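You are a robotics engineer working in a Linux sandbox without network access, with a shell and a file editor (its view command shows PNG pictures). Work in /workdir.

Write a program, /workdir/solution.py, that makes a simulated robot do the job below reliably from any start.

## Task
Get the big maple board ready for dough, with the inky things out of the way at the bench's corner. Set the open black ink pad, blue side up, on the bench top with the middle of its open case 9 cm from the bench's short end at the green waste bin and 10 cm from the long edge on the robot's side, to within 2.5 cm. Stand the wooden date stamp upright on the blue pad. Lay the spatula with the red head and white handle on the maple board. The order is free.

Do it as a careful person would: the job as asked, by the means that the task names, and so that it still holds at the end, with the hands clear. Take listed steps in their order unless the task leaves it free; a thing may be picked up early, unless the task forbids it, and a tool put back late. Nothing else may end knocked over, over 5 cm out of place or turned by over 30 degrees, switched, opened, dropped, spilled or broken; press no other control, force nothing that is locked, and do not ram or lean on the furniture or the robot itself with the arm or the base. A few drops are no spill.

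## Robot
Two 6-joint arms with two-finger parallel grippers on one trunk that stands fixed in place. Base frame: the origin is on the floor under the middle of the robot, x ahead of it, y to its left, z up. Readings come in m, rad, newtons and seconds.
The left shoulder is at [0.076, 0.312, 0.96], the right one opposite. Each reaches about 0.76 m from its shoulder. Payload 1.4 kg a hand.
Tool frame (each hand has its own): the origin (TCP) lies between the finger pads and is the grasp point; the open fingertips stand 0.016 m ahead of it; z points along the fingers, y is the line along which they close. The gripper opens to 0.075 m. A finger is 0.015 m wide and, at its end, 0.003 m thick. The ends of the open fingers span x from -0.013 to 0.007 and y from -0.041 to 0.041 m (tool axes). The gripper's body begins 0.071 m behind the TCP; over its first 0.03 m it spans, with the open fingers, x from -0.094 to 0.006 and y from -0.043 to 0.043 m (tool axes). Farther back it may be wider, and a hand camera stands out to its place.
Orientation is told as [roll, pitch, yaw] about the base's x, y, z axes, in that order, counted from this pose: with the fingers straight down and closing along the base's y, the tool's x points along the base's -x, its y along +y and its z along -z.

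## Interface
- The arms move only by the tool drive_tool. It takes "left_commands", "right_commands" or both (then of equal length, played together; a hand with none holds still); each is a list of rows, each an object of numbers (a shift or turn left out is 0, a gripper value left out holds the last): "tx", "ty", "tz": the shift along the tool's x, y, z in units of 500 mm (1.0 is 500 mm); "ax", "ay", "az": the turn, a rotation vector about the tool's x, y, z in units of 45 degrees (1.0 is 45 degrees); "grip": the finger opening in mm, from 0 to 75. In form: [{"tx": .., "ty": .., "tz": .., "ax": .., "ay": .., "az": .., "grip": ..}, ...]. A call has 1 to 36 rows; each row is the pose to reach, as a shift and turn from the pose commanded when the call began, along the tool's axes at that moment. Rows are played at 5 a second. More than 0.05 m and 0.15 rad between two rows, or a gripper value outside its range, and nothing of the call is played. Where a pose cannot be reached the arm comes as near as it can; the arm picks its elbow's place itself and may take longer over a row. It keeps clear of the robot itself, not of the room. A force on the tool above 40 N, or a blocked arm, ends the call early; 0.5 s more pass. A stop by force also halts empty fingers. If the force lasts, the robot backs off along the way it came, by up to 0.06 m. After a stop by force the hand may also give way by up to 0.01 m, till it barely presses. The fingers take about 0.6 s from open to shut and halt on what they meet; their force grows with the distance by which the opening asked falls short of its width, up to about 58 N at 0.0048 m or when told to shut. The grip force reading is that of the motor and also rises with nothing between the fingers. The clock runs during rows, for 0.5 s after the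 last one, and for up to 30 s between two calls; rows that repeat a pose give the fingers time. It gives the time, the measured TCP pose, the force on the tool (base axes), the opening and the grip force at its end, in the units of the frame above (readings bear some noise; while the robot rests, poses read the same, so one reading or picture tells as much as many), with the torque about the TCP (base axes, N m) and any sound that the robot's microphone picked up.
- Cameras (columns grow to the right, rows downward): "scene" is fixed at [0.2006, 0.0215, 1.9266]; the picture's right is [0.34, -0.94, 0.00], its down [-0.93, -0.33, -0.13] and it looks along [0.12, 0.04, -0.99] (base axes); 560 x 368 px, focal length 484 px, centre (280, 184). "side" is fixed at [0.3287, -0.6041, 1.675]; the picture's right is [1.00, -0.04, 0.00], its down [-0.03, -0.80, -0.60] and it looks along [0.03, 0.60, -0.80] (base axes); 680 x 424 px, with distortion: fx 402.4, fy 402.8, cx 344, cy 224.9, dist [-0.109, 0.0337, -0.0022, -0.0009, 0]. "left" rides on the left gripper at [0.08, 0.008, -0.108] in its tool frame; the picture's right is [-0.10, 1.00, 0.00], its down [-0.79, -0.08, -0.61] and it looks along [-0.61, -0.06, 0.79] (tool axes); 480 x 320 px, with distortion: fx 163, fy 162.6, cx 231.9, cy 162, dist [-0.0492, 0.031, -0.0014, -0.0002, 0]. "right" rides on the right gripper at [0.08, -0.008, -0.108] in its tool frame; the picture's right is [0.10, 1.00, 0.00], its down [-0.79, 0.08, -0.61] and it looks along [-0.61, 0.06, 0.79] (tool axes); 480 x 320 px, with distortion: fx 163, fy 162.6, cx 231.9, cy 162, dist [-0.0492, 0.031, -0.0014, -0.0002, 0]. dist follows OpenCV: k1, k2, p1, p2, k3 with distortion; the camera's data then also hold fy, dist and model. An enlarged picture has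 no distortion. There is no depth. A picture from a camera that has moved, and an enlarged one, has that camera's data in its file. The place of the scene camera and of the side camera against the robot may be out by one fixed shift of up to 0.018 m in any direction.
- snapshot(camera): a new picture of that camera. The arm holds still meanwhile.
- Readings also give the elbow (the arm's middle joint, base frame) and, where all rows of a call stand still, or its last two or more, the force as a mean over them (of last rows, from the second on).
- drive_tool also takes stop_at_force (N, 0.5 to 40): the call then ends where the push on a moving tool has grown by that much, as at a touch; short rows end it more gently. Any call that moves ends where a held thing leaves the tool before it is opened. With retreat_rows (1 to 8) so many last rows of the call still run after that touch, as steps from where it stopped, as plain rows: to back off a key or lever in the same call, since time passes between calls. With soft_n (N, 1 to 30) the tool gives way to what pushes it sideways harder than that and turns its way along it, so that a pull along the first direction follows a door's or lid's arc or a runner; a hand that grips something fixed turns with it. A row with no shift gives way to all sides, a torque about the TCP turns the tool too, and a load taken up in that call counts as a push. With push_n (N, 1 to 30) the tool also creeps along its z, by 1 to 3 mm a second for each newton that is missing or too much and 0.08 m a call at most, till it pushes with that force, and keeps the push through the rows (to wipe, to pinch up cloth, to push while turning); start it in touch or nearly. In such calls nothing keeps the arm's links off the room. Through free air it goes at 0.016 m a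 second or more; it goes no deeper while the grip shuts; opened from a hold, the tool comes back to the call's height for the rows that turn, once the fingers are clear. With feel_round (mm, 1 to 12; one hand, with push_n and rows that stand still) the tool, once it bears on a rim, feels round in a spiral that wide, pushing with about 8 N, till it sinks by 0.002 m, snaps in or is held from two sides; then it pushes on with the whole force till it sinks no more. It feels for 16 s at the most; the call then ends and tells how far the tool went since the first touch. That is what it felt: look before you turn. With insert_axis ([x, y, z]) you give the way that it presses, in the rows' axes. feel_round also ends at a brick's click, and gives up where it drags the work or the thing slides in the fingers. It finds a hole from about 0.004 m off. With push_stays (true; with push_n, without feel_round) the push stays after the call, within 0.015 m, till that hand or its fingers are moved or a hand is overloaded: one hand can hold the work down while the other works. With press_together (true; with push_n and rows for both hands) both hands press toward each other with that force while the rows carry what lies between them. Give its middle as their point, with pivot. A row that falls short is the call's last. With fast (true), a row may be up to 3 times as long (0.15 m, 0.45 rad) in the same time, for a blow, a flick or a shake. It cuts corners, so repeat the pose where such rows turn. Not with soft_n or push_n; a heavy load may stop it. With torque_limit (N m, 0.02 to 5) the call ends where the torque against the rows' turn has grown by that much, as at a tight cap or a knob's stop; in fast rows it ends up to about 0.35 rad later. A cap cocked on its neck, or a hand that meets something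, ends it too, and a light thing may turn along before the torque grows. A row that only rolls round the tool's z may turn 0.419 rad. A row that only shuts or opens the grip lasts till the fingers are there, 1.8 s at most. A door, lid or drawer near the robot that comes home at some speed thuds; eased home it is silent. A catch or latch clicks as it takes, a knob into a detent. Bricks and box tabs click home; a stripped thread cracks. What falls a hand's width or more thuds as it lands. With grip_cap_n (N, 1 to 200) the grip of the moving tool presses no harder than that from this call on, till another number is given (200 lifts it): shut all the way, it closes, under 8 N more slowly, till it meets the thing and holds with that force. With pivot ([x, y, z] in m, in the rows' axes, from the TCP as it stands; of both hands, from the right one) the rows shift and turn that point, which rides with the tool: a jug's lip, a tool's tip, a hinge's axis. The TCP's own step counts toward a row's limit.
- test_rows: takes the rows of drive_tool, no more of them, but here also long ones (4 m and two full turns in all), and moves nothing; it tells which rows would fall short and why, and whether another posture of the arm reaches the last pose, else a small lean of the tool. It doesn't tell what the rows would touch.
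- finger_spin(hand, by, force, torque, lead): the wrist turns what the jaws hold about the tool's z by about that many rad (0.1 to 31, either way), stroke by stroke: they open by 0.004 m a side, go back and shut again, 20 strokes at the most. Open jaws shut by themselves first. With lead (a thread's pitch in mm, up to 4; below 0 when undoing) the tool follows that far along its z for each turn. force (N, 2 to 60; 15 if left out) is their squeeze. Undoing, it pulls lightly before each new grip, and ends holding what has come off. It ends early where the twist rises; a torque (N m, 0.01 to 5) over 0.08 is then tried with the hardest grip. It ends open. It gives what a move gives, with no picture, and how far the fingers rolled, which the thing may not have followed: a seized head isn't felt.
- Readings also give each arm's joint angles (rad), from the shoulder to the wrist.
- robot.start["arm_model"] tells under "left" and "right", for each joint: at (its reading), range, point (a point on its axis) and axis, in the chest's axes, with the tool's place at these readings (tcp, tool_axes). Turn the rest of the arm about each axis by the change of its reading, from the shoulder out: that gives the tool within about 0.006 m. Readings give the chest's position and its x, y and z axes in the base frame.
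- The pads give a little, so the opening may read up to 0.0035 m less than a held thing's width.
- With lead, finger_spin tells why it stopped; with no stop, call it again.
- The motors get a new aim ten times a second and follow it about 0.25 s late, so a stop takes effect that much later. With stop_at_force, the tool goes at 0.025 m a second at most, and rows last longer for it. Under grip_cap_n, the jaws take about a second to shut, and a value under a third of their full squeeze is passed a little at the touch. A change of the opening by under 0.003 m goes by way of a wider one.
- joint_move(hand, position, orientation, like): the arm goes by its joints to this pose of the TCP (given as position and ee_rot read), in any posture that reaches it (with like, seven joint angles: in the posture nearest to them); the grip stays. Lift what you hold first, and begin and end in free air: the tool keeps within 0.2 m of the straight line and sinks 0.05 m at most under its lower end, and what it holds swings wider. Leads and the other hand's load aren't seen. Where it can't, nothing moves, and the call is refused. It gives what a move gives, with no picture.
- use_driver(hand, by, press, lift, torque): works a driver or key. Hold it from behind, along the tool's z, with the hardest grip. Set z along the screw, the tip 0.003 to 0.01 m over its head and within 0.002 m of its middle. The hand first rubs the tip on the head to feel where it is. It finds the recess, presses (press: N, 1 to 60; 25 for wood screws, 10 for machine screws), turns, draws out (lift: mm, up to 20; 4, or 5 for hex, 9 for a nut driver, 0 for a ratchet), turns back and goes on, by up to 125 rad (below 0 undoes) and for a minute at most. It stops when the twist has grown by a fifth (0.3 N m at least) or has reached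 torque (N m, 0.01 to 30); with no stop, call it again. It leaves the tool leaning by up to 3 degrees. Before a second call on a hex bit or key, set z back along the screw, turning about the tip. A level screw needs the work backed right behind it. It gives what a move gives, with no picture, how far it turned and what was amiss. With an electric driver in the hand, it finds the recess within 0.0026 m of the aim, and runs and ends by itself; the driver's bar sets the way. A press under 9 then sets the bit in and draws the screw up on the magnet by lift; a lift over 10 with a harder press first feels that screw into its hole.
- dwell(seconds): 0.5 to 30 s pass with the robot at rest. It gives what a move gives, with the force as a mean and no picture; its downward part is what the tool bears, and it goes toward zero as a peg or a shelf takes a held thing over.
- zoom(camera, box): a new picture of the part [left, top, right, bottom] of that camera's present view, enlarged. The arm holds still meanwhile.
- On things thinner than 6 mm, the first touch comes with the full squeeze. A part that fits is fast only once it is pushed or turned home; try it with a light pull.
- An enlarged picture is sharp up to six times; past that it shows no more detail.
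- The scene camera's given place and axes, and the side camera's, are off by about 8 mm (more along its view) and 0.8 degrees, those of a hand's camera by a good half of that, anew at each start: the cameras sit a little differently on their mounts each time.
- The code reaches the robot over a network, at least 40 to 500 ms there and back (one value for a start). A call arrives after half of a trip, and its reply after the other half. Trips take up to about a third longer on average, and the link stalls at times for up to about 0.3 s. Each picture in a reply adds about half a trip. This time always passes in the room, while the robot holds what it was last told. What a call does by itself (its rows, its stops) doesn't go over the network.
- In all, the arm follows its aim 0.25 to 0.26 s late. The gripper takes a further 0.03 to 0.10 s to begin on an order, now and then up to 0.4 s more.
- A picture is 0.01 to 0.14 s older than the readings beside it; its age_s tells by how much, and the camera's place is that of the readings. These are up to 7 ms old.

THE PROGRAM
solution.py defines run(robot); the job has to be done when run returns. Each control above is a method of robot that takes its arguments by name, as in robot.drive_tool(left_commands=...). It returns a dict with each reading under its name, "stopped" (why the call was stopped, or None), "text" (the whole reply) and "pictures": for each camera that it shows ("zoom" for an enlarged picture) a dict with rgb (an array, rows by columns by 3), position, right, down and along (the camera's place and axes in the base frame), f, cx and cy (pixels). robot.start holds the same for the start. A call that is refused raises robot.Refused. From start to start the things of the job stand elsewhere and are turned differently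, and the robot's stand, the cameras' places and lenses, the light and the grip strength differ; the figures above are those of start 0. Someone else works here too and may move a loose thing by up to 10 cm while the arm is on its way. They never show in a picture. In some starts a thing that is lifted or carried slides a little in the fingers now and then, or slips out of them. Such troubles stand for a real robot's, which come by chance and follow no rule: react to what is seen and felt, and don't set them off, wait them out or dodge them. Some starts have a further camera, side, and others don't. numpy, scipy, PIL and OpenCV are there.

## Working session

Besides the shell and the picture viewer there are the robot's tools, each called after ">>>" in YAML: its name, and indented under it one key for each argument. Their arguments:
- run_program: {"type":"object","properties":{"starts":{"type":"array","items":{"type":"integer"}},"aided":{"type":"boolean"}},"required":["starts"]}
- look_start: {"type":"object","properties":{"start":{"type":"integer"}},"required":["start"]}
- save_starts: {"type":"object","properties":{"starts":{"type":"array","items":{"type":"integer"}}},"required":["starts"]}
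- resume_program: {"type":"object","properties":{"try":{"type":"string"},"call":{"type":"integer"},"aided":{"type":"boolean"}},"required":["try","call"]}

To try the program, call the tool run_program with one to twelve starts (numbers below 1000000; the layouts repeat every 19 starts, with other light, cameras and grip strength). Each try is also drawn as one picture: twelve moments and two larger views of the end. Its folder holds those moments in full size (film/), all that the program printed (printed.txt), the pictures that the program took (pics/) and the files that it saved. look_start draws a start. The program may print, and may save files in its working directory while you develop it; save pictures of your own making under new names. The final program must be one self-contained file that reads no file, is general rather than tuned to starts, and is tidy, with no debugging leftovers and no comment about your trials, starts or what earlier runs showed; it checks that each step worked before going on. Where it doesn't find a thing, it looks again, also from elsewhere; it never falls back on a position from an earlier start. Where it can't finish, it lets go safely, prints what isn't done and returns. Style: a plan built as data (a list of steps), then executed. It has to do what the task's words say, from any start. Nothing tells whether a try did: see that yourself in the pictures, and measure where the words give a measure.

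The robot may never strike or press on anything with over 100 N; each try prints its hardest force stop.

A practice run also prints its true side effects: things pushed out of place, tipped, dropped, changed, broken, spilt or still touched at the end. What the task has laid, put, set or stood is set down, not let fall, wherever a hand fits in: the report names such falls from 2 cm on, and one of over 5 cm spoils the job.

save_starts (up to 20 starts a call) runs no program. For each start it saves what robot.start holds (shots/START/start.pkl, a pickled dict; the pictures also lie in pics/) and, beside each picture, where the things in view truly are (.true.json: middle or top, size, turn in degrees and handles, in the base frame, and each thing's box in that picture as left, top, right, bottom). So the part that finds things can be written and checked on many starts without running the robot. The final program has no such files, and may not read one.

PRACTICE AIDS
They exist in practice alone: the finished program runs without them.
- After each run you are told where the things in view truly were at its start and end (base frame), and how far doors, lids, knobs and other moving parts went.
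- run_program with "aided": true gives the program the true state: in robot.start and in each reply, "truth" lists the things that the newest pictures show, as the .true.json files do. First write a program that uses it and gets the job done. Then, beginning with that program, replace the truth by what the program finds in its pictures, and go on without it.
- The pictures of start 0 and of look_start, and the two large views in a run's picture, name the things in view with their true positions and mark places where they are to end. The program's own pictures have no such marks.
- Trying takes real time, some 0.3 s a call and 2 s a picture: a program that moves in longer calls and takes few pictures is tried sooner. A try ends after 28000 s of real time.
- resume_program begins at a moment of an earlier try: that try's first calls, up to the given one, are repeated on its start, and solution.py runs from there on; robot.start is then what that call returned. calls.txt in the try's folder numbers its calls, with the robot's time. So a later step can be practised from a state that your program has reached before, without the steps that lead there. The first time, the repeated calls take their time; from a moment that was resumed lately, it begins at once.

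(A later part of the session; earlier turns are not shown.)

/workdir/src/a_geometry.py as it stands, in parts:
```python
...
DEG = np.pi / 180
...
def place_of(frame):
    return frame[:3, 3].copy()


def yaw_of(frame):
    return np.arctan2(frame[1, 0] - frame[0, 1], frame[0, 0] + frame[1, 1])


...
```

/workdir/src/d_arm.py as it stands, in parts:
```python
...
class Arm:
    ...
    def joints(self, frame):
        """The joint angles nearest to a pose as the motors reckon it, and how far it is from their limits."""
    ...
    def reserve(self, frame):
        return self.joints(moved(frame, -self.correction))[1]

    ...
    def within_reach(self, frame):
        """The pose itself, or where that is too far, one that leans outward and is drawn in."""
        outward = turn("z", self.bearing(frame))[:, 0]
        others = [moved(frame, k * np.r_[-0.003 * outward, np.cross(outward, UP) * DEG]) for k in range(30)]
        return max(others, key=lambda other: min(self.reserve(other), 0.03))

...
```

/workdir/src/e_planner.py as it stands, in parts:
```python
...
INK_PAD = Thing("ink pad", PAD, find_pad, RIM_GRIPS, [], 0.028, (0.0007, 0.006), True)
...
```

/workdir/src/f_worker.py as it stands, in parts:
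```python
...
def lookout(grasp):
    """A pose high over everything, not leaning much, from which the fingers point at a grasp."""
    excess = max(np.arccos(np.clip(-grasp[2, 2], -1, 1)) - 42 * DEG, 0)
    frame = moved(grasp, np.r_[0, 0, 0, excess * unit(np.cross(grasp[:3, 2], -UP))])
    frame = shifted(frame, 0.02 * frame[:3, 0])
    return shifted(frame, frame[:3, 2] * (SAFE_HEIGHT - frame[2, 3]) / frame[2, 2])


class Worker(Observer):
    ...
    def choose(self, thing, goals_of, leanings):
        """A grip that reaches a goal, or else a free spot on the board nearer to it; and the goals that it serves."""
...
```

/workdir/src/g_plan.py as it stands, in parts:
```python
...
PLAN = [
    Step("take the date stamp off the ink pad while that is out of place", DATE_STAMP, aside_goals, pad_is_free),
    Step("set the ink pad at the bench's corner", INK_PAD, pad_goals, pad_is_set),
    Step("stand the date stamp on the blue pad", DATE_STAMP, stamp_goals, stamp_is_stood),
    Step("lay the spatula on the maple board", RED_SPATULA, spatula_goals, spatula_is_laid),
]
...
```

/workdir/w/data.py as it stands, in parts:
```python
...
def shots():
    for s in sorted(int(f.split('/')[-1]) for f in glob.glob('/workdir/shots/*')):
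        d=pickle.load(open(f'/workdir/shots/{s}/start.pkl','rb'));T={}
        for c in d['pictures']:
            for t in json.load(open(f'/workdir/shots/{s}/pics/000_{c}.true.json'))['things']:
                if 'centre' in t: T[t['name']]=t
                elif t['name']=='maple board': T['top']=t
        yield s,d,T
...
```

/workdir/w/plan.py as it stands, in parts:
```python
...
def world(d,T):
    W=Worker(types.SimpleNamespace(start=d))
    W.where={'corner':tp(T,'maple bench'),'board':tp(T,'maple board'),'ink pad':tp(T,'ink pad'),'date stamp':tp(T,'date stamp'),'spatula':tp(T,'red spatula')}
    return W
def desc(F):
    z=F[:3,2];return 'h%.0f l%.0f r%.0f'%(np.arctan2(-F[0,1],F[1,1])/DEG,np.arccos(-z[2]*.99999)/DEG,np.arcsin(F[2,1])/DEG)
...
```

```bash
cd /workdir && cat src/e_planner.py src/g_plan.py w/build.sh w/dev.py w/sum.sh w/show.sh
```

```text
# ---------------------------------------------------------------- the things and how they are held

# grips: (cost, the tool's pose in the thing's frame); spare_grips only serve to fetch the thing to a better spot;
# width: the finger gaps that tell of a good hold; flat things are pinched with the fingertips resting beside them.
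Thing = namedtuple("Thing", "name shape finder grips spare_grips opening width flat")


def pinch(tip, heading, lean, bank=0):
    axes = turn("x", bank * DEG) @ attitude(heading * DEG, lean * DEG)
    return pose(tip - axes @ FINGERTIP, axes)


def knob_grips(headings, leans, rolls, shortfalls):
    """With a strong lean the hand is rolled and held a little high, which keeps its camera off the board."""
    return [(abs(lean - 36) / 50 + abs(roll) / 24 + 150 * short,
             pose(KNOB_MIDDLE, attitude(heading * DEG, lean * DEG, roll * DEG)) @ pose((-abs(roll) / 2e4, 0, -short)))
            for heading, lean, roll, short in itertools.product(headings, leans, rolls, shortfalls)]


RIM_GRIPS = [(abs(lean - 26) / 50 + abs(skew) / 12 + heading / 360, pinch((along, side, 0.003), heading + skew, lean))
             for side in (-0.054, 0.054) for along, heading in ((-0.021, 0), (-0.04, 180))
             for skew in range(-16, 17, 8) for lean in range(18, 60, 4)]
KNOB_GRIPS = knob_grips(range(0, 360, 10), range(12, 62, 4), (-12, 0, 12), [0])
FAR_KNOB_GRIPS = knob_grips(range(0, 360, 8), range(64, 84, 2), (-36, -28, -18, 18, 28, 36), (0, 0.005))
HANDLE_GRIPS = [(abs(lean - 12) / 50 + abs(bank) / 10 + 200 * abs(aside), pinch((0.01, aside, 0), heading, lean, bank))
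                for heading in (0, 180) for lean in range(0, 50, 6) for bank in range(-18, 19, 6)
                for aside in (-0.004, 0, 0.004)]

INK_PAD = Thing("ink pad", PAD, find_pad, RIM_GRIPS, [], 0.028, (0.0007, 0.006), True)
DATE_STAMP = Thing("date stamp", STAMP, find_stamp, KNOB_GRIPS, FAR_KNOB_GRIPS, 0.07, (0.024, 0.038), False)
RED_SPATULA = Thing("spatula", SPATULA, find_spatula, HANDLE_GRIPS, [], 0.032, (0.01, 0.021), True)
THINGS = [INK_PAD, DATE_STAMP, RED_SPATULA]


# ---------------------------------------------------------------- choosing grips, places and ways

Choice = namedtuple("Choice", "cost arm grip goal")
IMPOSSIBLE = 20.0
LIFT = 0.02
CARRY_HEIGHT = BOARD_TOP + LIFT


def hand_balls(arm, opening):
    """Balls (x, y, z, radius in the tool's frame) that fill the fingers, the gripper, the wrist and the camera."""
    finger = np.array([(0, 0, 7, 5), (-15, 0, -20, 12), (-30, 6, -50, 19), (-60, 6, -55, 18)]) / 1000
    half = np.vstack([finger + [0, opening / 2, 0, 0], np.array([(-15, 25, -85, 22), (-72, 25, -85, 22)]) / 1000])
    rest = np.array([(-44, 0, -125, 40), (-44, 0, -175, 45), (45, 0, -112, 12), (80, 8 * arm.side, -108, 15)])
    return np.vstack([half, half * [1, -1, 1, 1], rest / 1000])


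class Planner:
    """Weighs the ways to move one thing among the others. Costs of IMPOSSIBLE and more rule a way out."""

    def __init__(self, where, thing):
        self.thing, self.start, self.corner = thing, where[thing.name], place_of(where["corner"])
        deep, wide, thick = BOARD_SIZE * [0.5, 0.5, 1]
        blocks = [(where["corner"], (0, 0, -1), (1, 3, 0)), (where["board"], (-deep, -wide, -thick), (deep, wide, 0))]
        # Bread and baskets stand behind the board and beyond its left end.
        blocks += [(where["board"], (deep, -1, -thick), (1, 2, 0.1)),
                   (where["board"], (-deep, wide + 0.015, -thick), (1, 2, 0.1))]
        blocks += [(where[other.name], part.min(0), part.max(0))
                   for other in THINGS if other is not thing and other.name in where for part in other.shape.parts]
        self.frames, self.lows, self.highs = (np.array(column, float) for column in zip(*blocks))
        self.tall = [apply(frame, high)[2] > BOARD_TOP + LIFT / 2 for frame, _, high in blocks]

    def distances(self, points):
        """From each block to each point; below zero inside it. The first two blocks are bench and board."""
        local = (points - self.frames[:, None, :3, 3]) @ self.frames[:, :3, :3]
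        outside = np.maximum(self.lows[:, None] - local, local - self.highs[:, None])
        return norm(np.maximum(outside, 0)) + np.minimum(outside.max(2), 0)

    def effort(self, arm, tool):
        """Grows as the pose nears the joints' limits or other things."""
        reserve = arm.reserve(tool)
        if reserve < 0.012:
            return IMPOSSIBLE + 100 * (0.012 - reserve)
        balls = hand_balls(arm, self.thing.opening)
        gaps = self.distances(apply(tool, balls[:, :3])) - balls[:, 3]
        nearness = np.clip(1 - gaps / 0.03, 0, 1) ** 2
        return (8 * max(0.1 - reserve, 0) + 0.4 * nearness[:2].sum() + 3 * (nearness[2:].max() + nearness[:, -1].max())
                + 4 * np.clip(1 - gaps[1].min() / 0.01, 0, 1) ** 2 + (gaps.min() < 0) * (IMPOSSIBLE - 1000 * gaps.min()))

    def overhang(self, grip):
        """The height of the free space under the pinched rim: pressing on it there would tip the thing."""
        rim = apply(self.start, apply(grip, FINGERTIP) * [1.3, 1.3, 0])
        return max(self.distances(rim[None])[:2].min(), 0) * self.thing.flat

    def best_goal(self, arm, grip, goals, limit=np.inf):
        best = Choice(limit, arm, grip, None)
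        for cost, goal in sorted(goals, key=lambda one: one[0]):
            for frame in (at_height(goal, CARRY_HEIGHT), goal):
                cost += self.effort(arm, frame @ grip) if cost < best.cost else 0
            if cost < best.cost:
                best = Choice(cost, arm, grip, goal)
        return best

    def best_choice(self, arms, grips, goals, leanings):
        """The arm, grip and goal that cost least. leanings: earlier choices with a cost for straying from them."""
        picks, best = [], Choice(IMPOSSIBLE, None, None, None)
        for arm, (cost, grip) in itertools.product(arms, grips):
            cost += self.effort(arm, self.start @ grip)
            if cost < IMPOSSIBLE:
                cost += min(self.effort(arm, shifted(self.start @ grip, 2 * LIFT * UP)), 1.5)
                cost += 150 * self.overhang(grip)
                for other in leanings:
                    stray = 1 if arm is not other.arm else min(apart(other.grip, grip, 0.1, 0.8), 1)
                    cost += other.cost * stray - min(other.cost, 0)
                picks.append(Choice(cost, arm, grip, None))
        for pick in sorted(picks, key=lambda one: one.cost):
            if pick.cost < best.cost:
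                whole = self.best_goal(pick.arm, pick.grip, goals, best.cost - pick.cost)
                best = best if whole.goal is None else whole._replace(cost=pick.cost + whole.cost)
        return best if best.arm else None

    def best_way(self, arm, grip, start, goal):
        """The tool's poses of a low, level carry that stays over the bench and passes around or over other things."""
        start, goal = at_height(start, CARRY_HEIGHT), at_height(goal, CARRY_HEIGHT)
        change = difference(start, goal)
        aside = np.r_[np.cross(change[:3], UP) / (norm(change[:3]) + 1e-6), 0, 0, 0]
        over = [arm.within_reach(shifted(frame, STAMP.high[2] * UP) @ grip) for frame in (start, goal)]
        ways = [(2 * IMPOSSIBLE, [start @ grip, *over, goal @ grip])]
        for bow, first, last in itertools.product(np.linspace(-0.15, 0.15, 11), (0, 0.3), (0.7, 1)):
            stops = [start] + [moved(start, share * change + bow * aside) for share in (first, last)] + [goal]
            frames = [frame for a, b in zip(stops, stops[1:]) for frame in line(a, b, 0.02)]
            gaps = np.array([self.distances(apply(frame, self.thing.shape.foot))[self.tall].min() for frame in frames])
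            if gaps.min() > min(0.006, gaps[0] - 0.001):
                overhang = max((self.corner + 0.04 - place_of(frame))[:2].max() for frame in frames)
                cost = (min(max(self.effort(arm, frame @ grip) for frame in frames), 10) + 0.05 * len(frames)
                        + abs(bow) + np.sum(np.clip(1 - gaps / 0.04, 0, 1) ** 2) + 100 * max(overhang, 0))
                ways.append((cost, [frame @ grip for frame in stops]))
        return min(ways, key=lambda way: way[0])[1]


def margin_on_board(board, points):
    """How far the outermost of the points lies within the board's edges."""
    return (BOARD_SIZE[:2] / 2 - abs(apply(inverse(board), points)[..., :2])).min()


def spots_on_board(where, thing, wish):
    """Free places on the board as (cost, pose), the cheaper the nearer to the wished place."""
    planner, spots = Planner(where, thing), []
    for place in apply(where["board"], box(np.linspace(-0.09, 0.03, 5), np.linspace(-0.2, 0.2, 9), [0])):
        for twist in np.arange(-60, 61, 15) * DEG:
            spot = level(place, yaw_of(where[thing.name]) + twist)
            points = apply(spot, thing.shape.foot)
            room = min(margin_on_board(where["board"], points), planner.distances(points)[2:].min() - 0.015)
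            if room > 0.012:
                spots.append((30 * max(0.06 - room, 0) + 5 * norm((place - wish)[:2]) + 0.5 * abs(twist), spot))
    return spots


# ---------------------------------------------------------------- the job

def pad_goals(where):
    place, square = apply(where["corner"], PAD_GOAL), yaw_of(where["corner"])
    return [(abs(skew) / 15, level(place, square + (half_turn + skew) * DEG))
            for half_turn in (0, 180) for skew in range(-20, 21, 10)]


def aside_goals(where):
    return spots_on_board(where, DATE_STAMP, apply(where["board"], [-0.03, -0.12, 0]))


def stamp_goals(where):
    return [(abs(skew) / 15, where[INK_PAD.name] @ level(FELT_MIDDLE, (along + skew) * DEG))
            for along in (-90, 90) for skew in range(-18, 19, 6)]


def spatula_goals(where):
    return spots_on_board(where, RED_SPATULA, apply(where["board"], [-0.02, 0.03, 0]))


def pad_is_set(where):
    """Within half the allowance at first; once the stamp stands on it, within the allowance less the doubt."""
    miss = place_of(where[INK_PAD.name]) - apply(where["corner"], PAD_GOAL)
    loaded = DATE_STAMP.name in where and stamp_is_stood(where)
    return norm(miss) < (0.021 if loaded else 0.0125) and tilt_of(where[INK_PAD.name]) < 4 * DEG


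def stamp_is_stood(where):
    if INK_PAD.name not in where:
        return False
    on_pad = inverse(where[INK_PAD.name]) @ where[DATE_STAMP.name]
    sole = apply(on_pad, STAMP.parts[0]) - FELT_MIDDLE
    return (abs(sole[:, :2]) < FELT_SIZE / 2 + 0.005).all() and tilt_of(on_pad) < 6 * DEG


def pad_is_free(where):
    return not stamp_is_stood(where) or pad_is_set(where)


def spatula_is_laid(where):
    spatula = where[RED_SPATULA.name]
    return margin_on_board(where["board"], apply(spatula, SPATULA.corners)) > 0.005 and tilt_of(spatula) < 6 * DEG


Step = namedtuple("Step", "words thing goals holds")
PLAN = [
    Step("take the date stamp off the ink pad while that is out of place", DATE_STAMP, aside_goals, pad_is_free),
    Step("set the ink pad at the bench's corner", INK_PAD, pad_goals, pad_is_set),
    Step("stand the date stamp on the blue pad", DATE_STAMP, stamp_goals, stamp_is_stood),
    Step("lay the spatula on the maple board", RED_SPATULA, spatula_goals, spatula_is_laid),
]
ATTEMPTS = 6


def still_open(where):
    return [step for step in PLAN if step.thing.name not in where or not step.holds(where)]


def run(robot):
    worker, attempts = Worker(robot), {step.words: 0 for step in PLAN}

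    def attempt(action, *arguments):
        try:
            action(*arguments)
            return True
        except (Trouble, robot.Refused) as trouble:
            print(f"Trouble: {trouble}")
            return False

    ready = any(attempt(worker.get_ready) for _ in range(2))
    while ready and any(attempt(worker.survey) for _ in range(2)):
        steps = [step for step in still_open(worker.where)
                 if attempts[step.words] < ATTEMPTS and step.thing.name in worker.where]
        if not steps:
            break
        attempts[steps[0].words] += 1
        if not attempt(worker.transfer, steps[0].thing, steps[0].goals):
            any(attempt(way_out) for way_out in (worker.put_back, worker.let_go, worker.let_go))
    attempt(worker.clear_hands)
    undone = [step.words for step in still_open(worker.where)]
    print("Not done: " + "; ".join(undone) if undone else "All done.")
#!/bin/bash
cd /workdir
if [ "$1" = final ]; then cat src/*.py > solution.py; else cat src/*.py w/dev.py $1 > solution.py; fi
python3 -c "import ast;ast.parse(open('solution.py').read())" && wc -l solution.py


# ---- dev wrapper
import pickle, traceback
np.set_printoptions(precision=3, suppress=True, linewidth=170)
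_TR = {}; _LOG = open('log.txt', 'w'); _N = [0]; _IMS = []; _REC = []
def _log(*a): print(f'[{_N[0]}]', *a, file=_LOG, flush=True)
def _tp(name):
    name = {'spatula': 'red spatula', 'corner': 'maple bench'}.get(name, name)
    if name not in _TR: return np.eye(4)
    t = _TR[name]; c = np.array(t['centre']); y = t.get('yaw', 0) * DEG
    if name == 'maple bench': return level([c[0] - .381, c[1] - 1.37, .88], 0)
    return level([c[0], c[1], t['foot_top_z'][0] if 'foot_top_z' in t else c[2]], {'ink pad': y - np.pi / 2, 'date stamp': y, 'red spatula': y + np.pi}[name])
def _tt(name):
    t = _TR.get({'spatula': 'red spatula'}.get(name, name), {})
    return f"TRUE {t.get('centre')} yaw {t.get('yaw')} tilt {t.get('tilt')} z {t.get('foot_top_z')}"
def _f(v): return '(' + ' '.join('%.0f' % x for x in v[:3] * 1000) + ' | ' + ' '.join('%.1f' % x for x in v[3:] / DEG) + ')'
def _p(F): return '%s h%.0f l%.0f r%.0f' % (F[:3, 3], np.arctan2(-F[0, 1], F[1, 1]) / DEG, np.arccos(-F[2, 2] * .99999) / DEG, np.arcsin(F[2, 1]) / DEG)
def _draw(view, items, label):
    im = (view.rgb * (1 - .4 * view.blind[..., None])).astype(np.uint8).copy()
    for shape, T in items:
        for q in view.project(shape.outline(T, view)[0]):
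            if abs(q).max() < 3000: cv2.circle(im, (int(round(q[0])), int(round(q[1]))), 0, (0, 255, 0), -1)
    cv2.putText(im, f'{_N[0]} {label}', (100, 40), 0, .5, (255, 0, 255), 1)
    cv2.imwrite(f'o{_N[0]:03d}_{label.replace(" ", "")}.jpg', im[..., ::-1], [cv2.IMWRITE_JPEG_QUALITY, 92])
class _Robot:
    def __init__(s, r): s.r = r; s.start = r.start; s.Refused = r.Refused; s.take(r.start)
    def take(s, d):
        for t in d.get('truth') or []:
            if 'centre' in t: _TR[t['name']] = t
    def __getattr__(s, n):
        def f(**k):
            d = getattr(s.r, n)(**k); _N[0] += 1; s.take(d); s.last = d
            if d.get('stopped'): _log('STOPPED', d['stopped'])
            if 'sound' in d.get('text', '').lower(): _log('SOUND', [l for l in d['text'].split('\n') if 'sound' in l.lower()])
            return d
        return f
def _wrap(cls, name, after=None, before=None):
    old = getattr(cls, name)
    def new(self, *a, **k):
        if before: before(self, *a, **k)
        try: r = old(self, *a, **k)
        except Trouble as e:
            if not getattr(e, 'told', 0): _log('TROUBLE in', name, e); e.told = 1
            if name == 'sight': _draw(a[2], [(a[1].shape, self.where[a[1].name])], 'FAIL' + a[1].name)
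            raise
        if after: after(self, r, *a, **k)
        return r
    setattr(cls, name, new)
_best = [NOTHING]
_search = search
def search(*a, **k):
    r = _search(*a, **k)
    if r and merit(r[0]) > merit(_best[0]): _best[0] = r[0]
    return r
def _reset(*a, **k): _best[0] = NOTHING
def _sc(): return '%.2f/%.2f' % _best[0][1:]
def _a_play(s, r, P):
    d = s.robot.last
    _log('   play', s.name[0], len(P), _p(s.reading), 'lag', _f(difference(s.command, s.reading)), 'F', d[s.name + '_contact_force'], 'gap', s.gap, d[s.name + '_gripper_force'])
def _keep(kind, arm, thing, view, expected): _REC.append(dict(n=_N[0], kind=kind, thing=thing.name, view=(view.rgb, view.camera, view.focal, view.centre, view.blind.astype(np.float16)), expected=expected, tool=arm and arm.pose, truth=dict(_TR)))
def _b_sight(s, arm, thing, view, *a, **k): _reset(); _keep('sight', arm, thing, view, s.where[thing.name])
def _a_sight(s, r, arm, thing, view, *a, **k):
    _log('sight', thing.name, _sc(), 'err', _f(difference(_tp(thing.name), s.where[thing.name])), 'corr', _f(arm.correction), _tt(thing.name))
    _draw(view, [(thing.shape, view.camera @ inverse(arm.pose @ arm.mount) @ s.where[thing.name])], thing.name)
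_G = [None]
def _b_hold(s, arm): _reset(); _G[0] = arm.grip
def _a_hold(s, r, arm):
    now, thing = arm.pose @ inverse(arm.grip), arm.load
    _log('hold', thing.name, _sc(), 'change', _f(difference(arm.pose @ inverse(_G[0]), now)), 'tilt %.1f' % (tilt_of(now) / DEG), 'err', _f(difference(_tp(thing.name), now)), _tt(thing.name))
    _draw(r, [(thing.shape, now)], 'hold'); _keep('hold', arm, thing, _V[0], arm.pose @ inverse(_G[0]))
_V = [None]
def _a_view(s, r, *a): _V[0] = r
_wrap(Arm, 'view', _a_view)
def _a_spot(s, r, thing, camera, *a):
    _log('spot', thing.name, camera and camera.name, '%.2f/%.2f' % r[1:], 'err', _f(difference(_tp(thing.name), r.pose)), _tt(thing.name))
_wrap(Arm, 'play', _a_play)
_wrap(Arm, 'find_fingers', lambda s, r: _log('fingers', s.name, r, _sc(), s.mount[:3, 3] * 1000), _reset)
_wrap(Arm, 'touch_down', lambda s, r, t, *a, **k: _log('touched', r, _f(difference(t, s.pose))))
_wrap(Worker, 'sight', _a_sight, _b_sight)
_wrap(Worker, 'check_hold', _a_hold, _b_hold)
_wrap(Worker, 'spot', _a_spot)
_wrap(Worker, 'choose', lambda s, r, thing, g, *a: _log('choose', thing.name, r[0].arm.name, '%.1f' % r[0].cost, _p(s.where[thing.name] @ r[0].grip), '>', _p(r[0].goal @ r[0].grip), '' if r[1] is g else 'RELAY'))
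def _true_pad(): return ((place_of(_tp('ink pad')) - place_of(_tp('corner')) - PAD_GOAL) * 1000).round()
_wrap(Worker, 'gauge_pad', lambda s, r: _log('GAUGE', None if s.gauge is None else ((place_of(inverse(s.gauge)) - PAD_GOAL) * 1000).round(), 'true', _true_pad()))
_wrap(Worker, 'apply_gauge', None, lambda s: _log('GAUGE scene', s.corner_seen, ((place_of(s.where['ink pad']) - apply(s.where['corner'], PAD_GOAL)) * 1000).round(), 'true', _true_pad()))
_wrap(Worker, 'put_back')
_wrap(Worker, 'transfer', lambda s, r, t, g: _log('DID', t.name)); _wrap(Worker, 'let_go'); _wrap(Worker, 'get_ready'); _wrap(Worker, 'survey')
_fc = find_corner
def find_corner(view, *a):
    r = _fc(view, *a); _log('corner %.2f' % r.score, 'err', _f(difference(_tp('corner'), r.pose)), 'eye', view.eye - place_of(r.pose))
    _draw(view, [(Shape([box((0, .2), (0, .2), (-.001, 0))], [[]], .004, .003), r.pose)], 'corner'); return r
_run = run
def run(robot):
    R = _Robot(robot)
    try: _run(R)
    except Exception: _log('CRASH', traceback.format_exc()); print(traceback.format_exc())
    pad = place_of(_tp('ink pad')) - place_of(_tp('corner')) - PAD_GOAL; st = inverse(_tp('ink pad')) @ _tp('date stamp')
    _log('END t', R.last.get('t'), 'pad', (pad * 1000).round(), 'yaw %.0f' % (yaw_of(_tp('ink pad')) / DEG), 'stamp', ((st[:3, 3] - FELT_MIDDLE) * 1000).round(), 'yaw %.0f' % (wrap(yaw_of(st) - np.pi / 2, np.pi) / DEG), 'tilt', _TR.get('date stamp', {}).get('tilt'),
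         'spatula', ((place_of(_tp('spatula')) - place_of(_tp('corner')) - [.216, .449, .03]) * 1000).round())
    pickle.dump(_REC, open('rec.pkl', 'wb'))
#!/bin/bash
for f in /workdir/runs/$1*/log.txt; do echo "== $(basename $(dirname $f))"; grep -E "TROUBLE|STOPPED|SOUND|CRASH|GAUGE|END|${2:-zzzz}" $f | cut -c1-${3:-170}; done
#!/bin/bash
# show.sh RUN_startN from to [exclude]
echo "== $1"; awk -F'[][]' -v a=$2 -v b=$3 '$2>=a && $2<=b' /workdir/runs/$1/log.txt | grep -v "TROUBLE in pl\|TROUBLE in pu" | sed 's/TRUE //; s/   play/p/; s/ z \[.*\]$//; s/0\.\([0-9]\)/.\1/g; s/, / /g; s/  */ /g' | cut -c1-150 | grep -v "${4:-zzzz}"
```

```bash
cd /workdir && cat src/f_worker.py
```

```text
# ---------------------------------------------------------------- looking

SURE = 0.66


def fit_near(view, shape, expected, radius, doubt=LOOSE):
    guesses = [shifted(expected, depth * view.camera[:3, 2]) @ level((0, 0, 0), twist)
               for depth in np.array([-1, 0, 1]) * doubt[2] for twist in (-0.12, 0, 0.12)]
    return best_of(search(view, shape, guesses, radius, doubt))


class Observer:
    """The robot with what it knows: where maps the names of things and furniture to their poses."""

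    def __init__(self, robot):
        self.left, self.right = self.arms = [Arm(robot, name) for name in ("left", "right")]
        self.cameras = [Camera(robot, name) for name in ("scene", "side") if name in robot.start["pictures"]]
        self.where, self.corner_seen, self.gauge = {}, False, None
        self.tried = {thing.name: [] for thing in THINGS}

    def clear_hands(self, but=None):
        for arm in self.arms:
            if arm is not but and not arm.parked:
                arm.park()

    def bring(self, arm, target):
        """Takes a hand high over everything to a pose in free air."""
        self.clear_hands(but=arm)
        target = arm.within_reach(target)
        if arm.parked:
            arm.swing(arm.drawn_in(arm.bearing(target)), target)
        else:
            arm.rise()
            arm.swing(target)

    def support(self, place, hint=0.0):
        """The height of the board or of the bench, whichever lies at that place; hint > 0 speaks for the board."""
        on_board = "board" not in self.where or margin_on_board(self.where["board"], place) + hint > 0
        return BOARD_TOP if on_board else BENCH_HEIGHT

    def rest_height(self, thing, place):
        """The height of what bears a thing that is seen with its foot at about that place."""
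        pad = self.where.get(INK_PAD.name)
        if thing is DATE_STAMP and pad is not None:
            if (abs(apply(inverse(pad), place) - FELT_MIDDLE)[:2] < FELT_SIZE / 2).all():
                return apply(pad, FELT_MIDDLE)[2]
        return self.support(place, place[2] - (BOARD_TOP + BENCH_HEIGHT) / 2)

    def places_around(self, frame, xs=(-0.06, 0, 0.06), ys=(-0.06, 0, 0.06)):
        return np.array([np.r_[place[:2], self.support(place)] for place in place_of(frame) + box(xs, ys, [0])])

    def views(self):
        """Views of the bench as (camera, view, doubt): from the fixed cameras, then from the raised hands."""
        self.clear_hands()
        for camera in self.cameras:
            yield camera, camera.view(), RESTING
        for arm, bearing in itertools.product(self.arms[::-1], (-30 * DEG, -5 * DEG)):
            self.bring(arm, shifted(arm.drawn_in(arm.side * bearing), 0.02 * UP))
            yield None, arm.view(), LOOSE

    def find_furniture(self):
        for camera, view, doubt in self.views():
            pad = find_pad(view, self.support, doubt, None)
            board = find_board(view.without(PAD.placed(pad.pose), 0.004), place_of(pad.pose))
            if merit(pad) > SURE and board.score > 0.5:
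                near = shifted(board.pose, -BOARD_SIZE * [0.5, 0.5, 1] - [0.1, 0.1, 0])
                corner = find_corner(view, place_of(near), 0.25)
                self.corner_seen = corner.score > 0.6
                self.where.update(board=board.pose, corner=corner.pose if self.corner_seen else near)
                return
        raise Trouble("the board with the ink pad is not to be seen")

    def go_over(self, corner):
        """Brings the right hand's camera straight above the bench's corner and gives its view."""
        arm, self.right.opening = self.right, WIDE_OPEN
        above = arm.within_reach(pose(place_of(corner) + [0.062, 0.062, 0.07], attitude(45 * DEG, -3 * DEG)))
        if apart(arm.pose, above, 0.12, 1.2) > 1:
            self.bring(arm, at_height(above, SAFE_HEIGHT))
        arm.go(above, 0.02)
        return arm.view()

    def corner_below(self, covered=()):
        view = self.right.close_up(apply(self.right.pose, [0.02, 0, 0.07]), 0.085)
        return find_corner(view.without(covered, 0.006), view.eye, 0.13)

    def measure_corner(self):
        """Ties the hands' readings to the place where the fixed camera sees the corner."""
        corner = self.where["corner"]
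        for _ in range(5):
            self.go_over(corner)
            found = self.corner_below()
            corner = found.pose if found.score > 0.6 else shifted(corner, [0, -0.06, 0])
            if found.score > 0.6 and norm(difference(corner, self.right.camera.pose)[:2]) < 0.04:
                if not self.corner_seen or apart(corner, self.where["corner"], 0.06, np.inf) > 1:
                    self.where["corner"] = level(place_of(corner), yaw_of(self.where["board"]))
                    self.corner_seen = False
                self.right.correction[:2] += difference(corner, self.where["corner"])[:2]
                self.left.correction[:2] = self.right.correction[:2] / 2
                return
        raise Trouble("the bench's corner is not to be seen")

    def gauge_pad(self):
        """Measures from close by where the bench's corner lies from the pad."""
        self.sight(self.right, INK_PAD, self.go_over(self.where["corner"]))
        found = self.corner_below(PAD.placed(self.where[INK_PAD.name]))
        if found.score > 0.7:
            self.gauge = inverse(self.where[INK_PAD.name]) @ found.pose

    def apply_gauge(self):
        """Carries that measure over to the view of the whole bench, unless the two disagree widely."""
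        shift = difference(self.where["corner"], self.where[INK_PAD.name] @ self.gauge)[:3] * [1, 1, 0]
        if norm(shift) < (0.022 if self.corner_seen else 0.05):
            self.where["corner"], self.corner_seen = shifted(self.where["corner"], shift), True
            for arm in self.arms:
                arm.correction[:3] += shift

    def get_ready(self):
        for arm in self.arms:
            for bearing in (125, 110, 95):
                arm.park(bearing * DEG)
                if arm.find_fingers():
                    break
        self.find_furniture()
        for arm in self.arms:
            arm.bench_axes = self.where["board"][:3, :3]
            arm.view()
        self.measure_corner()

    def spot(self, thing, camera, view, doubt):
        """Looks for a thing anywhere in a view, and takes a closer look where the camera allows it."""
        places = self.places_around(self.where["board"], np.linspace(-0.18, 0.09, 4), np.linspace(-0.41, 0.21, 7))
        found = thing.finder(view, self.support, doubt, places)
        if camera and found.score > 0 and (thing is DATE_STAMP or merit(found) < SURE):
            place = place_of(found.pose)
            guess = shifted(found.pose, view.on_plane(view.project(place), self.rest_height(thing, place)) - place)
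            near = camera.close_up(apply(guess, thing.shape.middle), norm(thing.shape.high) + 0.01)
            found = fit_near(near, thing.shape, guess, 0.01, doubt)
        return found

    def survey(self):
        """Finds the things anew, looking from further places as long as one of them is missing."""
        for thing in THINGS:
            self.where.pop(thing.name, None)
        for camera, view, doubt in self.views():
            for thing in THINGS:
                found = NOTHING if thing.name in self.where else self.spot(thing, camera, view, doubt)
                if merit(found) > SURE:
                    self.where[thing.name] = found.pose
            if self.gauge is not None and INK_PAD.name in self.where:
                self.apply_gauge()
            self.gauge = None
            if all(thing.name in self.where for thing in THINGS):
                break

    def slope(self, thing, frame):
        """The turn that a flat thing at that pose would have from leaning on the board's nearest edge."""
        board = self.where["board"]
        local = apply(inverse(board), place_of(frame))
        axis = np.argmax((abs(local) - BOARD_SIZE / 2)[:2])
        outward = board[:3, axis] * np.sign(local[axis])
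        beyond = (apply(frame, thing.shape.corners) - place_of(board)) @ outward - BOARD_SIZE[axis] / 2
        across = beyond.min() < 0.015 and beyond.max() > 0.05 and np.ptp(beyond) > 0.09
        return np.cross(UP, outward) * np.arcsin(BOARD_SIZE[2] / beyond.max()) if across else np.zeros(3)

    def sight(self, arm, thing, view, trust=0.0):
        """Measures a resting thing in a hand's view. Since it lies at a known height, it also tells the hand's true
        height; within trust of its known place, it is the hand that is taken to be off, not the thing."""
        expected = self.where[thing.name]
        found = fit_near(view, thing.shape, levelled(expected), 0.04)
        if merit(found) < 0.85:
            other = thing.finder(view, self.support, LOOSE, self.places_around(expected))
            if merit(other) > merit(found) + 0.02:
                found = fit_near(view, thing.shape, other.pose, 0.01)
        frame, slope = levelled(found.pose, thing.shape.middle), self.slope(thing, found.pose)
        floor = self.rest_height(thing, place_of(frame))
        if slope.any():
            leaning = fit_near(view, thing.shape, moved(frame, np.r_[0, 0, 0, slope]), 0.02, doubts(0.02, 0.015, 5, 10))
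            if merit(leaning) > merit(found) + 0.01 and tilt_of(leaning.pose) > 6 * DEG:
                found, frame, floor = leaning, leaning.pose, BENCH_HEIGHT
        if merit(found) < SURE:
            raise Trouble(f"the {arm.name} hand does not see the {thing.name}")
        if thing is DATE_STAMP and apart(frame, expected, np.inf, 90 * DEG) > 1:
            frame = frame @ level((0, 0, 0), np.pi)
        error = difference(frame, expected)[:2]
        error = np.r_[error * (norm(error) < trust), floor - apply(frame, thing.shape.foot)[:, 2].min()]
        arm.correction[:3] += error
        self.where[thing.name] = shifted(frame, error)

    def mind_stamp(self, view):
        """Notes where the stamp now stands, so that other loads are carried around it."""
        places = self.places_around(self.where[DATE_STAMP.name])
        found = find_stamp(view, self.support, doubts(0.02, 0.004, 2, 10), places)
        if merit(found) > SURE + 0.06:
            self.where[DATE_STAMP.name] = found.pose


# ---------------------------------------------------------------- handling

def lookout(grasp):
    """A pose high over everything, not leaning much, from which the fingers point at a grasp."""
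    excess = max(np.arccos(np.clip(-grasp[2, 2], -1, 1)) - 42 * DEG, 0)
    frame = moved(grasp, np.r_[0, 0, 0, excess * unit(np.cross(grasp[:3, 2], -UP))])
    frame = shifted(frame, 0.02 * frame[:3, 0])
    return shifted(frame, frame[:3, 2] * (SAFE_HEIGHT - frame[2, 3]) / frame[2, 2])


class Worker(Observer):
    """Moves things. goals_of turns what is known into a list of (cost, pose) at which a thing may end."""

    def choose(self, thing, goals_of, leanings):
        """A grip that reaches a goal, or else a free spot on the board nearer to it; and the goals that it serves."""
        planner, goals = Planner(self.where, thing), goals_of(self.where)
        choice = planner.best_choice(self.arms, thing.grips, goals, leanings)
        if not choice and goals:
            goals_of = functools.partial(spots_on_board, thing=thing, wish=place_of(goals[0][1]))
            choice = planner.best_choice(self.arms, thing.grips + thing.spare_grips, goals_of(self.where), leanings)
        if not choice:
            raise Trouble(f"no hand can get at the {thing.name}")
        return choice, goals_of

    def approach(self, thing, goals_of):
        """Brings the open fingers to the thing in stages, looking after each, and follows it if it has moved.
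        It keeps to the grip it has chosen unless another is clearly better, and shuns those that came to nothing."""
        failed, chosen, aims = self.tried[thing.name], [], 0
        for _ in range(14):
            choice, served = self.choose(thing, goals_of, failed + chosen)
            self.tried[thing.name] = failed + [choice._replace(cost=-1.0)]
            arm, grasp = choice.arm, self.where[thing.name] @ choice.grip
            poised = shifted(grasp, 0.016 * thing.flat * UP)
            near = arm.within_reach(shifted(grasp, 0.015 * UP - 0.03 * grasp[:3, 2]))
            above = arm.within_reach(lookout(grasp))
            miss, arm.opening = apart(arm.pose, poised, 0.003, 0.09), thing.opening
            if miss < 0.6 + 0.4 * aims + 0.6 * thing.flat:
                return choice, served
            if miss < 4 or apart(arm.pose, near, 0.016, 0.22) < 1:
                arm.go(poised, 0.008, within=0.002)
                aims += 1
            elif apart(arm.pose, above, 0.05, 0.5) < 1 or apart(arm.pose, near, 0.025, 0.4) < 1:
                arm.go(near, within=0.006)
            else:
                self.bring(arm, above)
            view = arm.view()
            if thing is INK_PAD and DATE_STAMP.name in self.where:
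                self.mind_stamp(view)
            # On its way to the corner the pad is placed by the hand's measure of that corner.
            far_pad = thing is INK_PAD and apart(self.where[thing.name], choice.goal, 0.08, np.inf) > 1
            first_look = not chosen or chosen[0].arm is not arm
            self.sight(arm, thing, view, 0.03 * (first_look and not far_pad))
            chosen = [choice._replace(cost=1.5)]
        raise Trouble(f"the hand did not get to the {thing.name}")

    def check_hold(self, arm):
        """Measures how the load now sits in the fingers; gives a view of what lies beyond it."""
        if arm.gap < arm.load.width[0] / 3:
            raise Trouble(f"the {arm.load.name} is no longer in the hand")
        view, shape, pivot = arm.view(), arm.load.shape, FINGERTIP * arm.load.flat
        before = arm.pose @ inverse(arm.grip)
        guesses = [arm.pose @ pose(pivot, turn("y", swing * DEG)) @ pose(-pivot) @ inverse(arm.grip)
                   for swing in range(-30, 31, 6)]
        found = max(search(view, shape, guesses, 0.015, HELD) + [refine(view, shape, before, HELD)],
                    key=lambda one: merit(one) - 0.03 * apart(one.pose, before, 0.01, 0.1))
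        if found.score > SURE:
            arm.grip = inverse(found.pose) @ arm.pose
        return view.without(shape.placed(arm.pose @ inverse(arm.grip)), 0.0015)

    def pick_up(self, arm, thing, grip):
        start = self.where[thing.name]
        if thing.flat:
            arm.touch_down(start @ grip, 0.007)
        arm.set_fingers(0)
        if not thing.width[0] < arm.gap < thing.width[1]:
            arm.set_fingers(thing.opening)
            raise Trouble(f"the fingers missed the {thing.name}")
        arm.load, arm.grip, self.tried[thing.name] = thing, inverse(start) @ arm.pose, []
        arm.go(shifted(arm.pose, LIFT * UP), 0.008, within=0.006)

    def carry(self, arm, goals_of):
        self.check_hold(arm)
        planner, now = Planner(self.where, arm.load), arm.pose @ inverse(arm.grip)
        goal = planner.best_goal(arm, arm.grip, goals_of(self.where)).goal
        if goal is None:
            raise Trouble(f"there is no room for the {arm.load.name}")
        arm.follow(planner.best_way(arm, arm.grip, levelled(now), goal), 0.014)
        return goal

    def follow_pad(self, arm, view, goal):
        """A goal on the pad, moved along to where the hand now sees the pad."""
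        before = self.where[INK_PAD.name]
        self.sight(arm, INK_PAD, view)
        if apart(self.where[INK_PAD.name], before, 0.05, np.inf) > 1:
            raise Trouble("the ink pad has been moved")
        return self.where[INK_PAD.name] @ inverse(before) @ goal

    def set_down(self, arm, goal, on_pad=False):
        """Lowers the load in stages, aiming anew before each, till it rests level at the goal; then lets go."""
        for _ in range(3):
            for height in (min(CARRY_HEIGHT - goal[2, 3], 0.03), 0.018):
                view = self.check_hold(arm)
                goal = self.follow_pad(arm, view, goal) if on_pad else goal
                arm.go(shifted(goal @ arm.grip, height * UP), 0.008, within=0.004)
            if not arm.touch_down(goal @ arm.grip, 0.025):
                raise Trouble(f"the {arm.name} hand felt nothing beneath the {arm.load.name}")
            self.check_hold(arm)
            rest = arm.pose @ inverse(arm.grip)
            if apart(at_height(rest, goal[2, 3]), goal, 0.011, 9 * DEG) < 1:
                break
            arm.go(shifted(arm.pose, LIFT * UP), 0.008)
        else:
            raise Trouble(f"the {arm.load.name} does not come to rest as it should")
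        thing = arm.load
        arm.correction[2] += goal[2, 3] - rest[2, 3]
        self.where[thing.name] = goal
        self.release(arm)
        self.sight(arm, thing, arm.view())

    def release(self, arm):
        opening, arm.load = min(arm.gap + (0.012 if arm.load.flat else 0.04), WIDE_OPEN), None
        arm.set_fingers(opening)
        raised = shifted(arm.pose, 0.025 * UP)
        arm.follow([raised, shifted(raised, -0.03 * raised[:3, 2])], 0.008)

    def transfer(self, thing, goals_of):
        """Moves a thing to the best of its goals or, where no grip reaches one, a stage toward them."""
        choice, goals_of = self.approach(thing, goals_of)
        self.pick_up(choice.arm, thing, choice.grip)
        self.set_down(choice.arm, self.carry(choice.arm, goals_of), goals_of is stamp_goals)
        if goals_of is pad_goals:
            self.gauge_pad()

    def put_back(self):
        """Takes whatever a hand still holds to a free spot on the board."""
        for arm in self.arms:
            if arm.load:
                spots = functools.partial(spots_on_board, thing=arm.load, wish=place_of(arm.pose))
                self.set_down(arm, self.carry(arm, spots))

    def let_go(self):
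        """Sets down whatever a hand still holds, right where it is."""
        for arm in self.arms:
            if arm.load:
                if arm.gap > arm.load.width[0] / 3:
                    arm.touch_down(arm.pose, 0.08)
                self.release(arm)
```

```bash
cd /workdir && cat w/plan.py w/ed.py && time python3 w/plan.py 2>&1 | cut -c1-220 | tail -80
```

```text
from viz import *
import types,sys
def world(d,T):
    W=Worker(types.SimpleNamespace(start=d))
    W.where={'corner':tp(T,'maple bench'),'board':tp(T,'maple board'),'ink pad':tp(T,'ink pad'),'date stamp':tp(T,'date stamp'),'spatula':tp(T,'red spatula')}
    return W
def desc(F):
    z=F[:3,2];return 'h%.0f l%.0f r%.0f'%(np.arctan2(-F[0,1],F[1,1])/DEG,np.arccos(-z[2]*.99999)/DEG,np.arcsin(F[2,1])/DEG)
def sim(W,verbose=True):
    ok=True
    for st in PLAN[-3:]:
        for k in range(4):
            t0=time.time()
            try: c,g=W.choose(st.thing,st.goals,[])
            except Trouble as e: print('   !!',e,place_of(W.where[st.thing.name]));ok=False;break
            P=Planner(W.where,st.thing);S=W.where[st.thing.name];way=P.best_way(c.arm,c.grip,S,c.goal);cost=10*(way[1][2,3]-way[0][2,3]>.03);lo=lookout(S@c.grip);lw=c.arm.within_reach(lo);cost+=20*(c.arm.reserve(lw)<0)
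            if verbose or cost>8: print('  ',st.thing.name[:4],c.arm.name[0],'%.1f'%c.cost,desc(S@c.grip),'>',desc(c.goal@c.grip),'relay' if g is not st.goals else '','way %.1f'%cost,'%.1fs'%(time.time()-t0),end=';')
            W.where[st.thing.name]=c.goal
            if st.holds(W.where): break
        else: print('  !! loops',st.words);ok=False
    return ok
if __name__=='__main__':
    for s,d,T in shots():
        if s>18: break
        if 'red spatula' not in T: print(s,'no spatula');continue
        print(s,end='');sim(world(d,T));print()
def sub(path, old, new, count=1):
    s=open(path).read(); assert s.count(old)>=1, (path, old[:60]); open(path,'w').write(s.replace(old,new,count))
def between(path, a, b, new):
    s=open(path).read(); i=s.index(a); j=s.index(b,i) if b else len(s); open(path,'w').write(s[:i]+new+s[j:])
A,B,C,D,E,F,G=['/workdir/src/'+n+'.py' for n in 'a_geometry b_vision c_finders d_arm e_planner f_worker g_plan'.split()]
DEV='/workdir/w/dev.py'
0   ink  r 1.5 h-0 l26 r0 > h-0 l26 r0  way 0.0 0.2s;   date r 0.2 h51 l44 r0 > h-60 l44 r0  way 0.0 0.5s;   spat l 2.6 h-90 l12 r0 > h-90 l12 r0  way 0.0 0.7s;
1   ink  r 1.4 h-0 l38 r0 > h-0 l38 r0  way 0.0 0.2s;   date l 0.3 h-0 l52 r0 > h-60 l52 r0  way 0.0 0.3s;   spat l 2.7 h-90 l12 r0 > h-90 l12 r0  way 0.0 0.7s;
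2   ink  r 1.1 h-0 l26 r0 > h-0 l26 r0  way 0.0 0.2s;   date r 0.5 h11 l60 r0 > h-10 l60 r0  way 0.0 0.3s;   spat l 2.8 h-90 l18 r0 > h-90 l18 r0  way 0.0 0.7s;
3   ink  r 1.1 h-0 l26 r0 > h-0 l26 r0  way 0.0 0.2s;   date r 0.4 h4 l56 r0 > h70 l56 r0  way 0.0 0.3s;   spat l 2.4 h-91 l12 r0 > h-91 l12 r0  way 0.0 0.8s;
4   ink  r 1.1 h-0 l26 r0 > h-0 l26 r0  way 0.0 0.2s;   date l 1.4 h-8 l60 r0 > h-60 l60 r0  way 0.0 0.3s;   spat l 2.7 h-90 l12 r0 > h-90 l12 r0  way 0.0 0.6s;
5   ink  r 2.0 h-0 l50 r0 > h-0 l50 r0  way 0.0 0.2s;   date r 0.0 h-12 l36 r0 > h-40 l36 r0  way 0.0 0.5s;   spat l 2.8 h-90 l18 r0 > h-90 l18 r0  way 0.0 0.8s;
6   ink  r 1.3 h-0 l34 r0 > h-0 l34 r0  way 0.0 0.3s;   date l 0.5 h-23 l56 r0 > h-20 l56 r0  way 0.0 0.3s;   spat l 2.7 h-89 l12 r0 > h-89 l12 r0  way 0.0 0.7s;
7   ink  r 1.4 h-0 l38 r0 > h-0 l38 r0  way 0.0 0.2s;   date r 6.6 h35 l78 r-35 > h20 l78 r-35 relay way 0.0 1.0s;   date r 0.2 h13 l44 r0 > h40 l44 r0  way 0.0 0.4s;   spat l 7.0 h-91 l27 r12 > h-91 l27 r12  way 0.0 1.5
8   ink  r 1.3 h-0 l34 r0 > h-0 l34 r0  way 0.0 0.2s;   date l 1.6 h-12 l60 r0 > h-12 l60 r0 relay way 0.0 1.2s;   date r 0.4 h18 l56 r0 > h70 l56 r0  way 0.0 0.3s;   spat l 3.9 h-90 l24 r0 > h-90 l24 r0  way 0.0 1.1s;
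9   ink  r 1.1 h-0 l26 r0 > h-0 l26 r0  way 0.0 0.2s;   date r 0.4 h2 l56 r0 > h10 l56 r0  way 0.0 0.3s;   spat l 4.3 h-94 l13 r6 > h-94 l13 r6  way 0.0 0.8s;
10   ink  r 1.1 h-0 l26 r0 > h-0 l26 r0  way 0.0 0.2s;   date l 0.7 h-59 l60 r0 > h-40 l60 r0  way 0.0 0.3s;   spat l 2.7 h-85 l24 r0 > h-85 l24 r0  way 0.0 0.7s;
11   ink  r 1.4 h-0 l38 r0 > h-0 l38 r0  way 0.0 0.2s;   date l 0.5 h-63 l56 r0 > h-20 l56 r0  way 0.0 0.4s;   spat l 2.7 h-90 l12 r0 > h-90 l12 r0  way 0.0 0.8s;
12   ink  r 1.1 h-0 l26 r0 > h-0 l26 r0  way 0.0 0.2s;   date l 2.0 h21 l60 r0 > h-84 l60 r0  way 0.0 0.4s;   spat l 2.7 h-90 l12 r0 > h-90 l12 r0  way 0.0 0.7s;
13   ink  r 1.1 h-0 l26 r0 > h-0 l26 r0  way 0.0 0.2s;   date r 0.5 h20 l60 r0 > h40 l60 r0  way 0.0 0.4s;   spat l 6.4 h85 l42 r0 > h25 l42 r0  way 20.0 1.1s;
14   ink  r 1.4 h-0 l38 r0 > h-0 l38 r0  way 0.0 0.3s;   date r 4.0 h33 l60 r0 > h-60 l60 r0  way 0.0 0.4s;   spat l 2.6 h-90 l12 r0 > h-90 l12 r0  way 0.0 0.8s;
15   ink  r 1.1 h-0 l26 r0 > h-0 l26 r0  way 0.0 0.2s;   date r 0.9 h47 l60 r0 > h-50 l60 r0  way 0.0 0.4s;   spat l 2.8 h-90 l18 r0 > h-90 l18 r0  way 0.0 0.7s;
16   ink  r 1.2 h-0 l30 r0 > h-0 l30 r0  way 0.0 0.3s;   date r 0.5 h2 l60 r0 > h40 l60 r0  way 0.0 0.3s;   spat l 2.7 h-90 l12 r0 > h-90 l12 r0  way 0.0 0.6s;
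17   ink  r 1.2 h-0 l30 r0 > h-0 l30 r0  way 0.0 0.3s;   date r 0.3 h14 l52 r0 > h-30 l52 r0  way 0.0 0.3s;   spat l 2.7 h-90 l12 r0 > h-90 l12 r0  way 0.0 0.7s;
18   ink  r 1.2 h-0 l30 r0 > h-0 l30 r0  way 0.0 0.2s;   date r 0.5 h29 l56 r0 > h30 l56 r0  way 0.0 0.3s;   spat l 2.7 h-90 l12 r0 > h-90 l12 r0  way 0.0 0.6s;
real	0m30.893s
user	0m30.715s
sys	0m0.400s
```

```bash
cd /workdir && cat > w/t.py <<'E'
from plan import *
for s,d,T in shots():
    if s not in (13,14,7): continue
    W=world(d,T)
    st=PLAN[3] if s!=14 else PLAN[2]
    if s==14:
        c,g=W.choose(INK_PAD,pad_goals,[]);W.where['ink pad']=c.goal
    c,g=W.choose(st.thing,st.goals,[])
    G=W.where[st.thing.name]@c.grip;lo=lookout(G);lw=c.arm.within_reach(lo)
    print(s,place_of(W.where[st.thing.name]).round(3),yaw_of(W.where[st.thing.name])/DEG,place_of(W.where['board']).round(3),c.arm.name,c.arm.base)
    for F in (G,lo,lw): print('  ',F[:3,3].round(3),desc(F),c.arm.joints(F)[0].round(2),round(c.arm.reserve(F),3))
E
python3 w/t.py
```

```text
7 [0.461 0.267 0.88 ] -91.0 [0.654 0.049 0.91 ] left [0.06 0.3  0.96]
   [0.457 0.26  0.896] h-91 l27 r12 [-0.03  0.33  1.78  0.81 -0.42  1.55] 0.486
   [0.426 0.353 1.05 ] h-91 l27 r12 [ 0.24  0.28  1.22  1.52 -0.46  1.85] -0.028
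   [0.417 0.351 1.05 ] h-91 l28 r15 [ 0.24  0.19  1.34  1.47 -0.46  1.86] 0.055
13 [0.415 0.255 0.88 ] -95.0 [ 0.604 -0.001  0.91 ] left [0.06 0.3  0.96]
   [0.413 0.237 0.895] h85 l42 r0 [-0.39  0.52  1.57  1.31  0.69 -1.96] 0.076
   [0.399 0.071 1.05 ] h85 l42 r0 [-0.75  0.83  0.58  1.52  0.56 -2.04] -0.725
   [0.357 0.1   1.05 ] h86 l36 r-15 [-0.79  0.46  1.02  1.52  0.59 -2.04] -0.405
14 [0.654 0.033 0.91 ] -177.0 [0.554 0.149 0.91 ] right [ 0.06 -0.3   0.96]
   [0.654 0.033 0.972] h33 l60 r0 [ 0.5   1.02  0.66  0.41  0.07 -0.04] 0.025
   [ 0.573 -0.02   1.05 ] h33 l42 r0 [ 0.49  0.81  0.58  1.03  0.06 -0.07] -0.117
   [ 0.562 -0.026  1.05 ] h33 l46 r-0 [ 0.49  0.72  0.72  0.9   0.06 -0.06] 0.045
```

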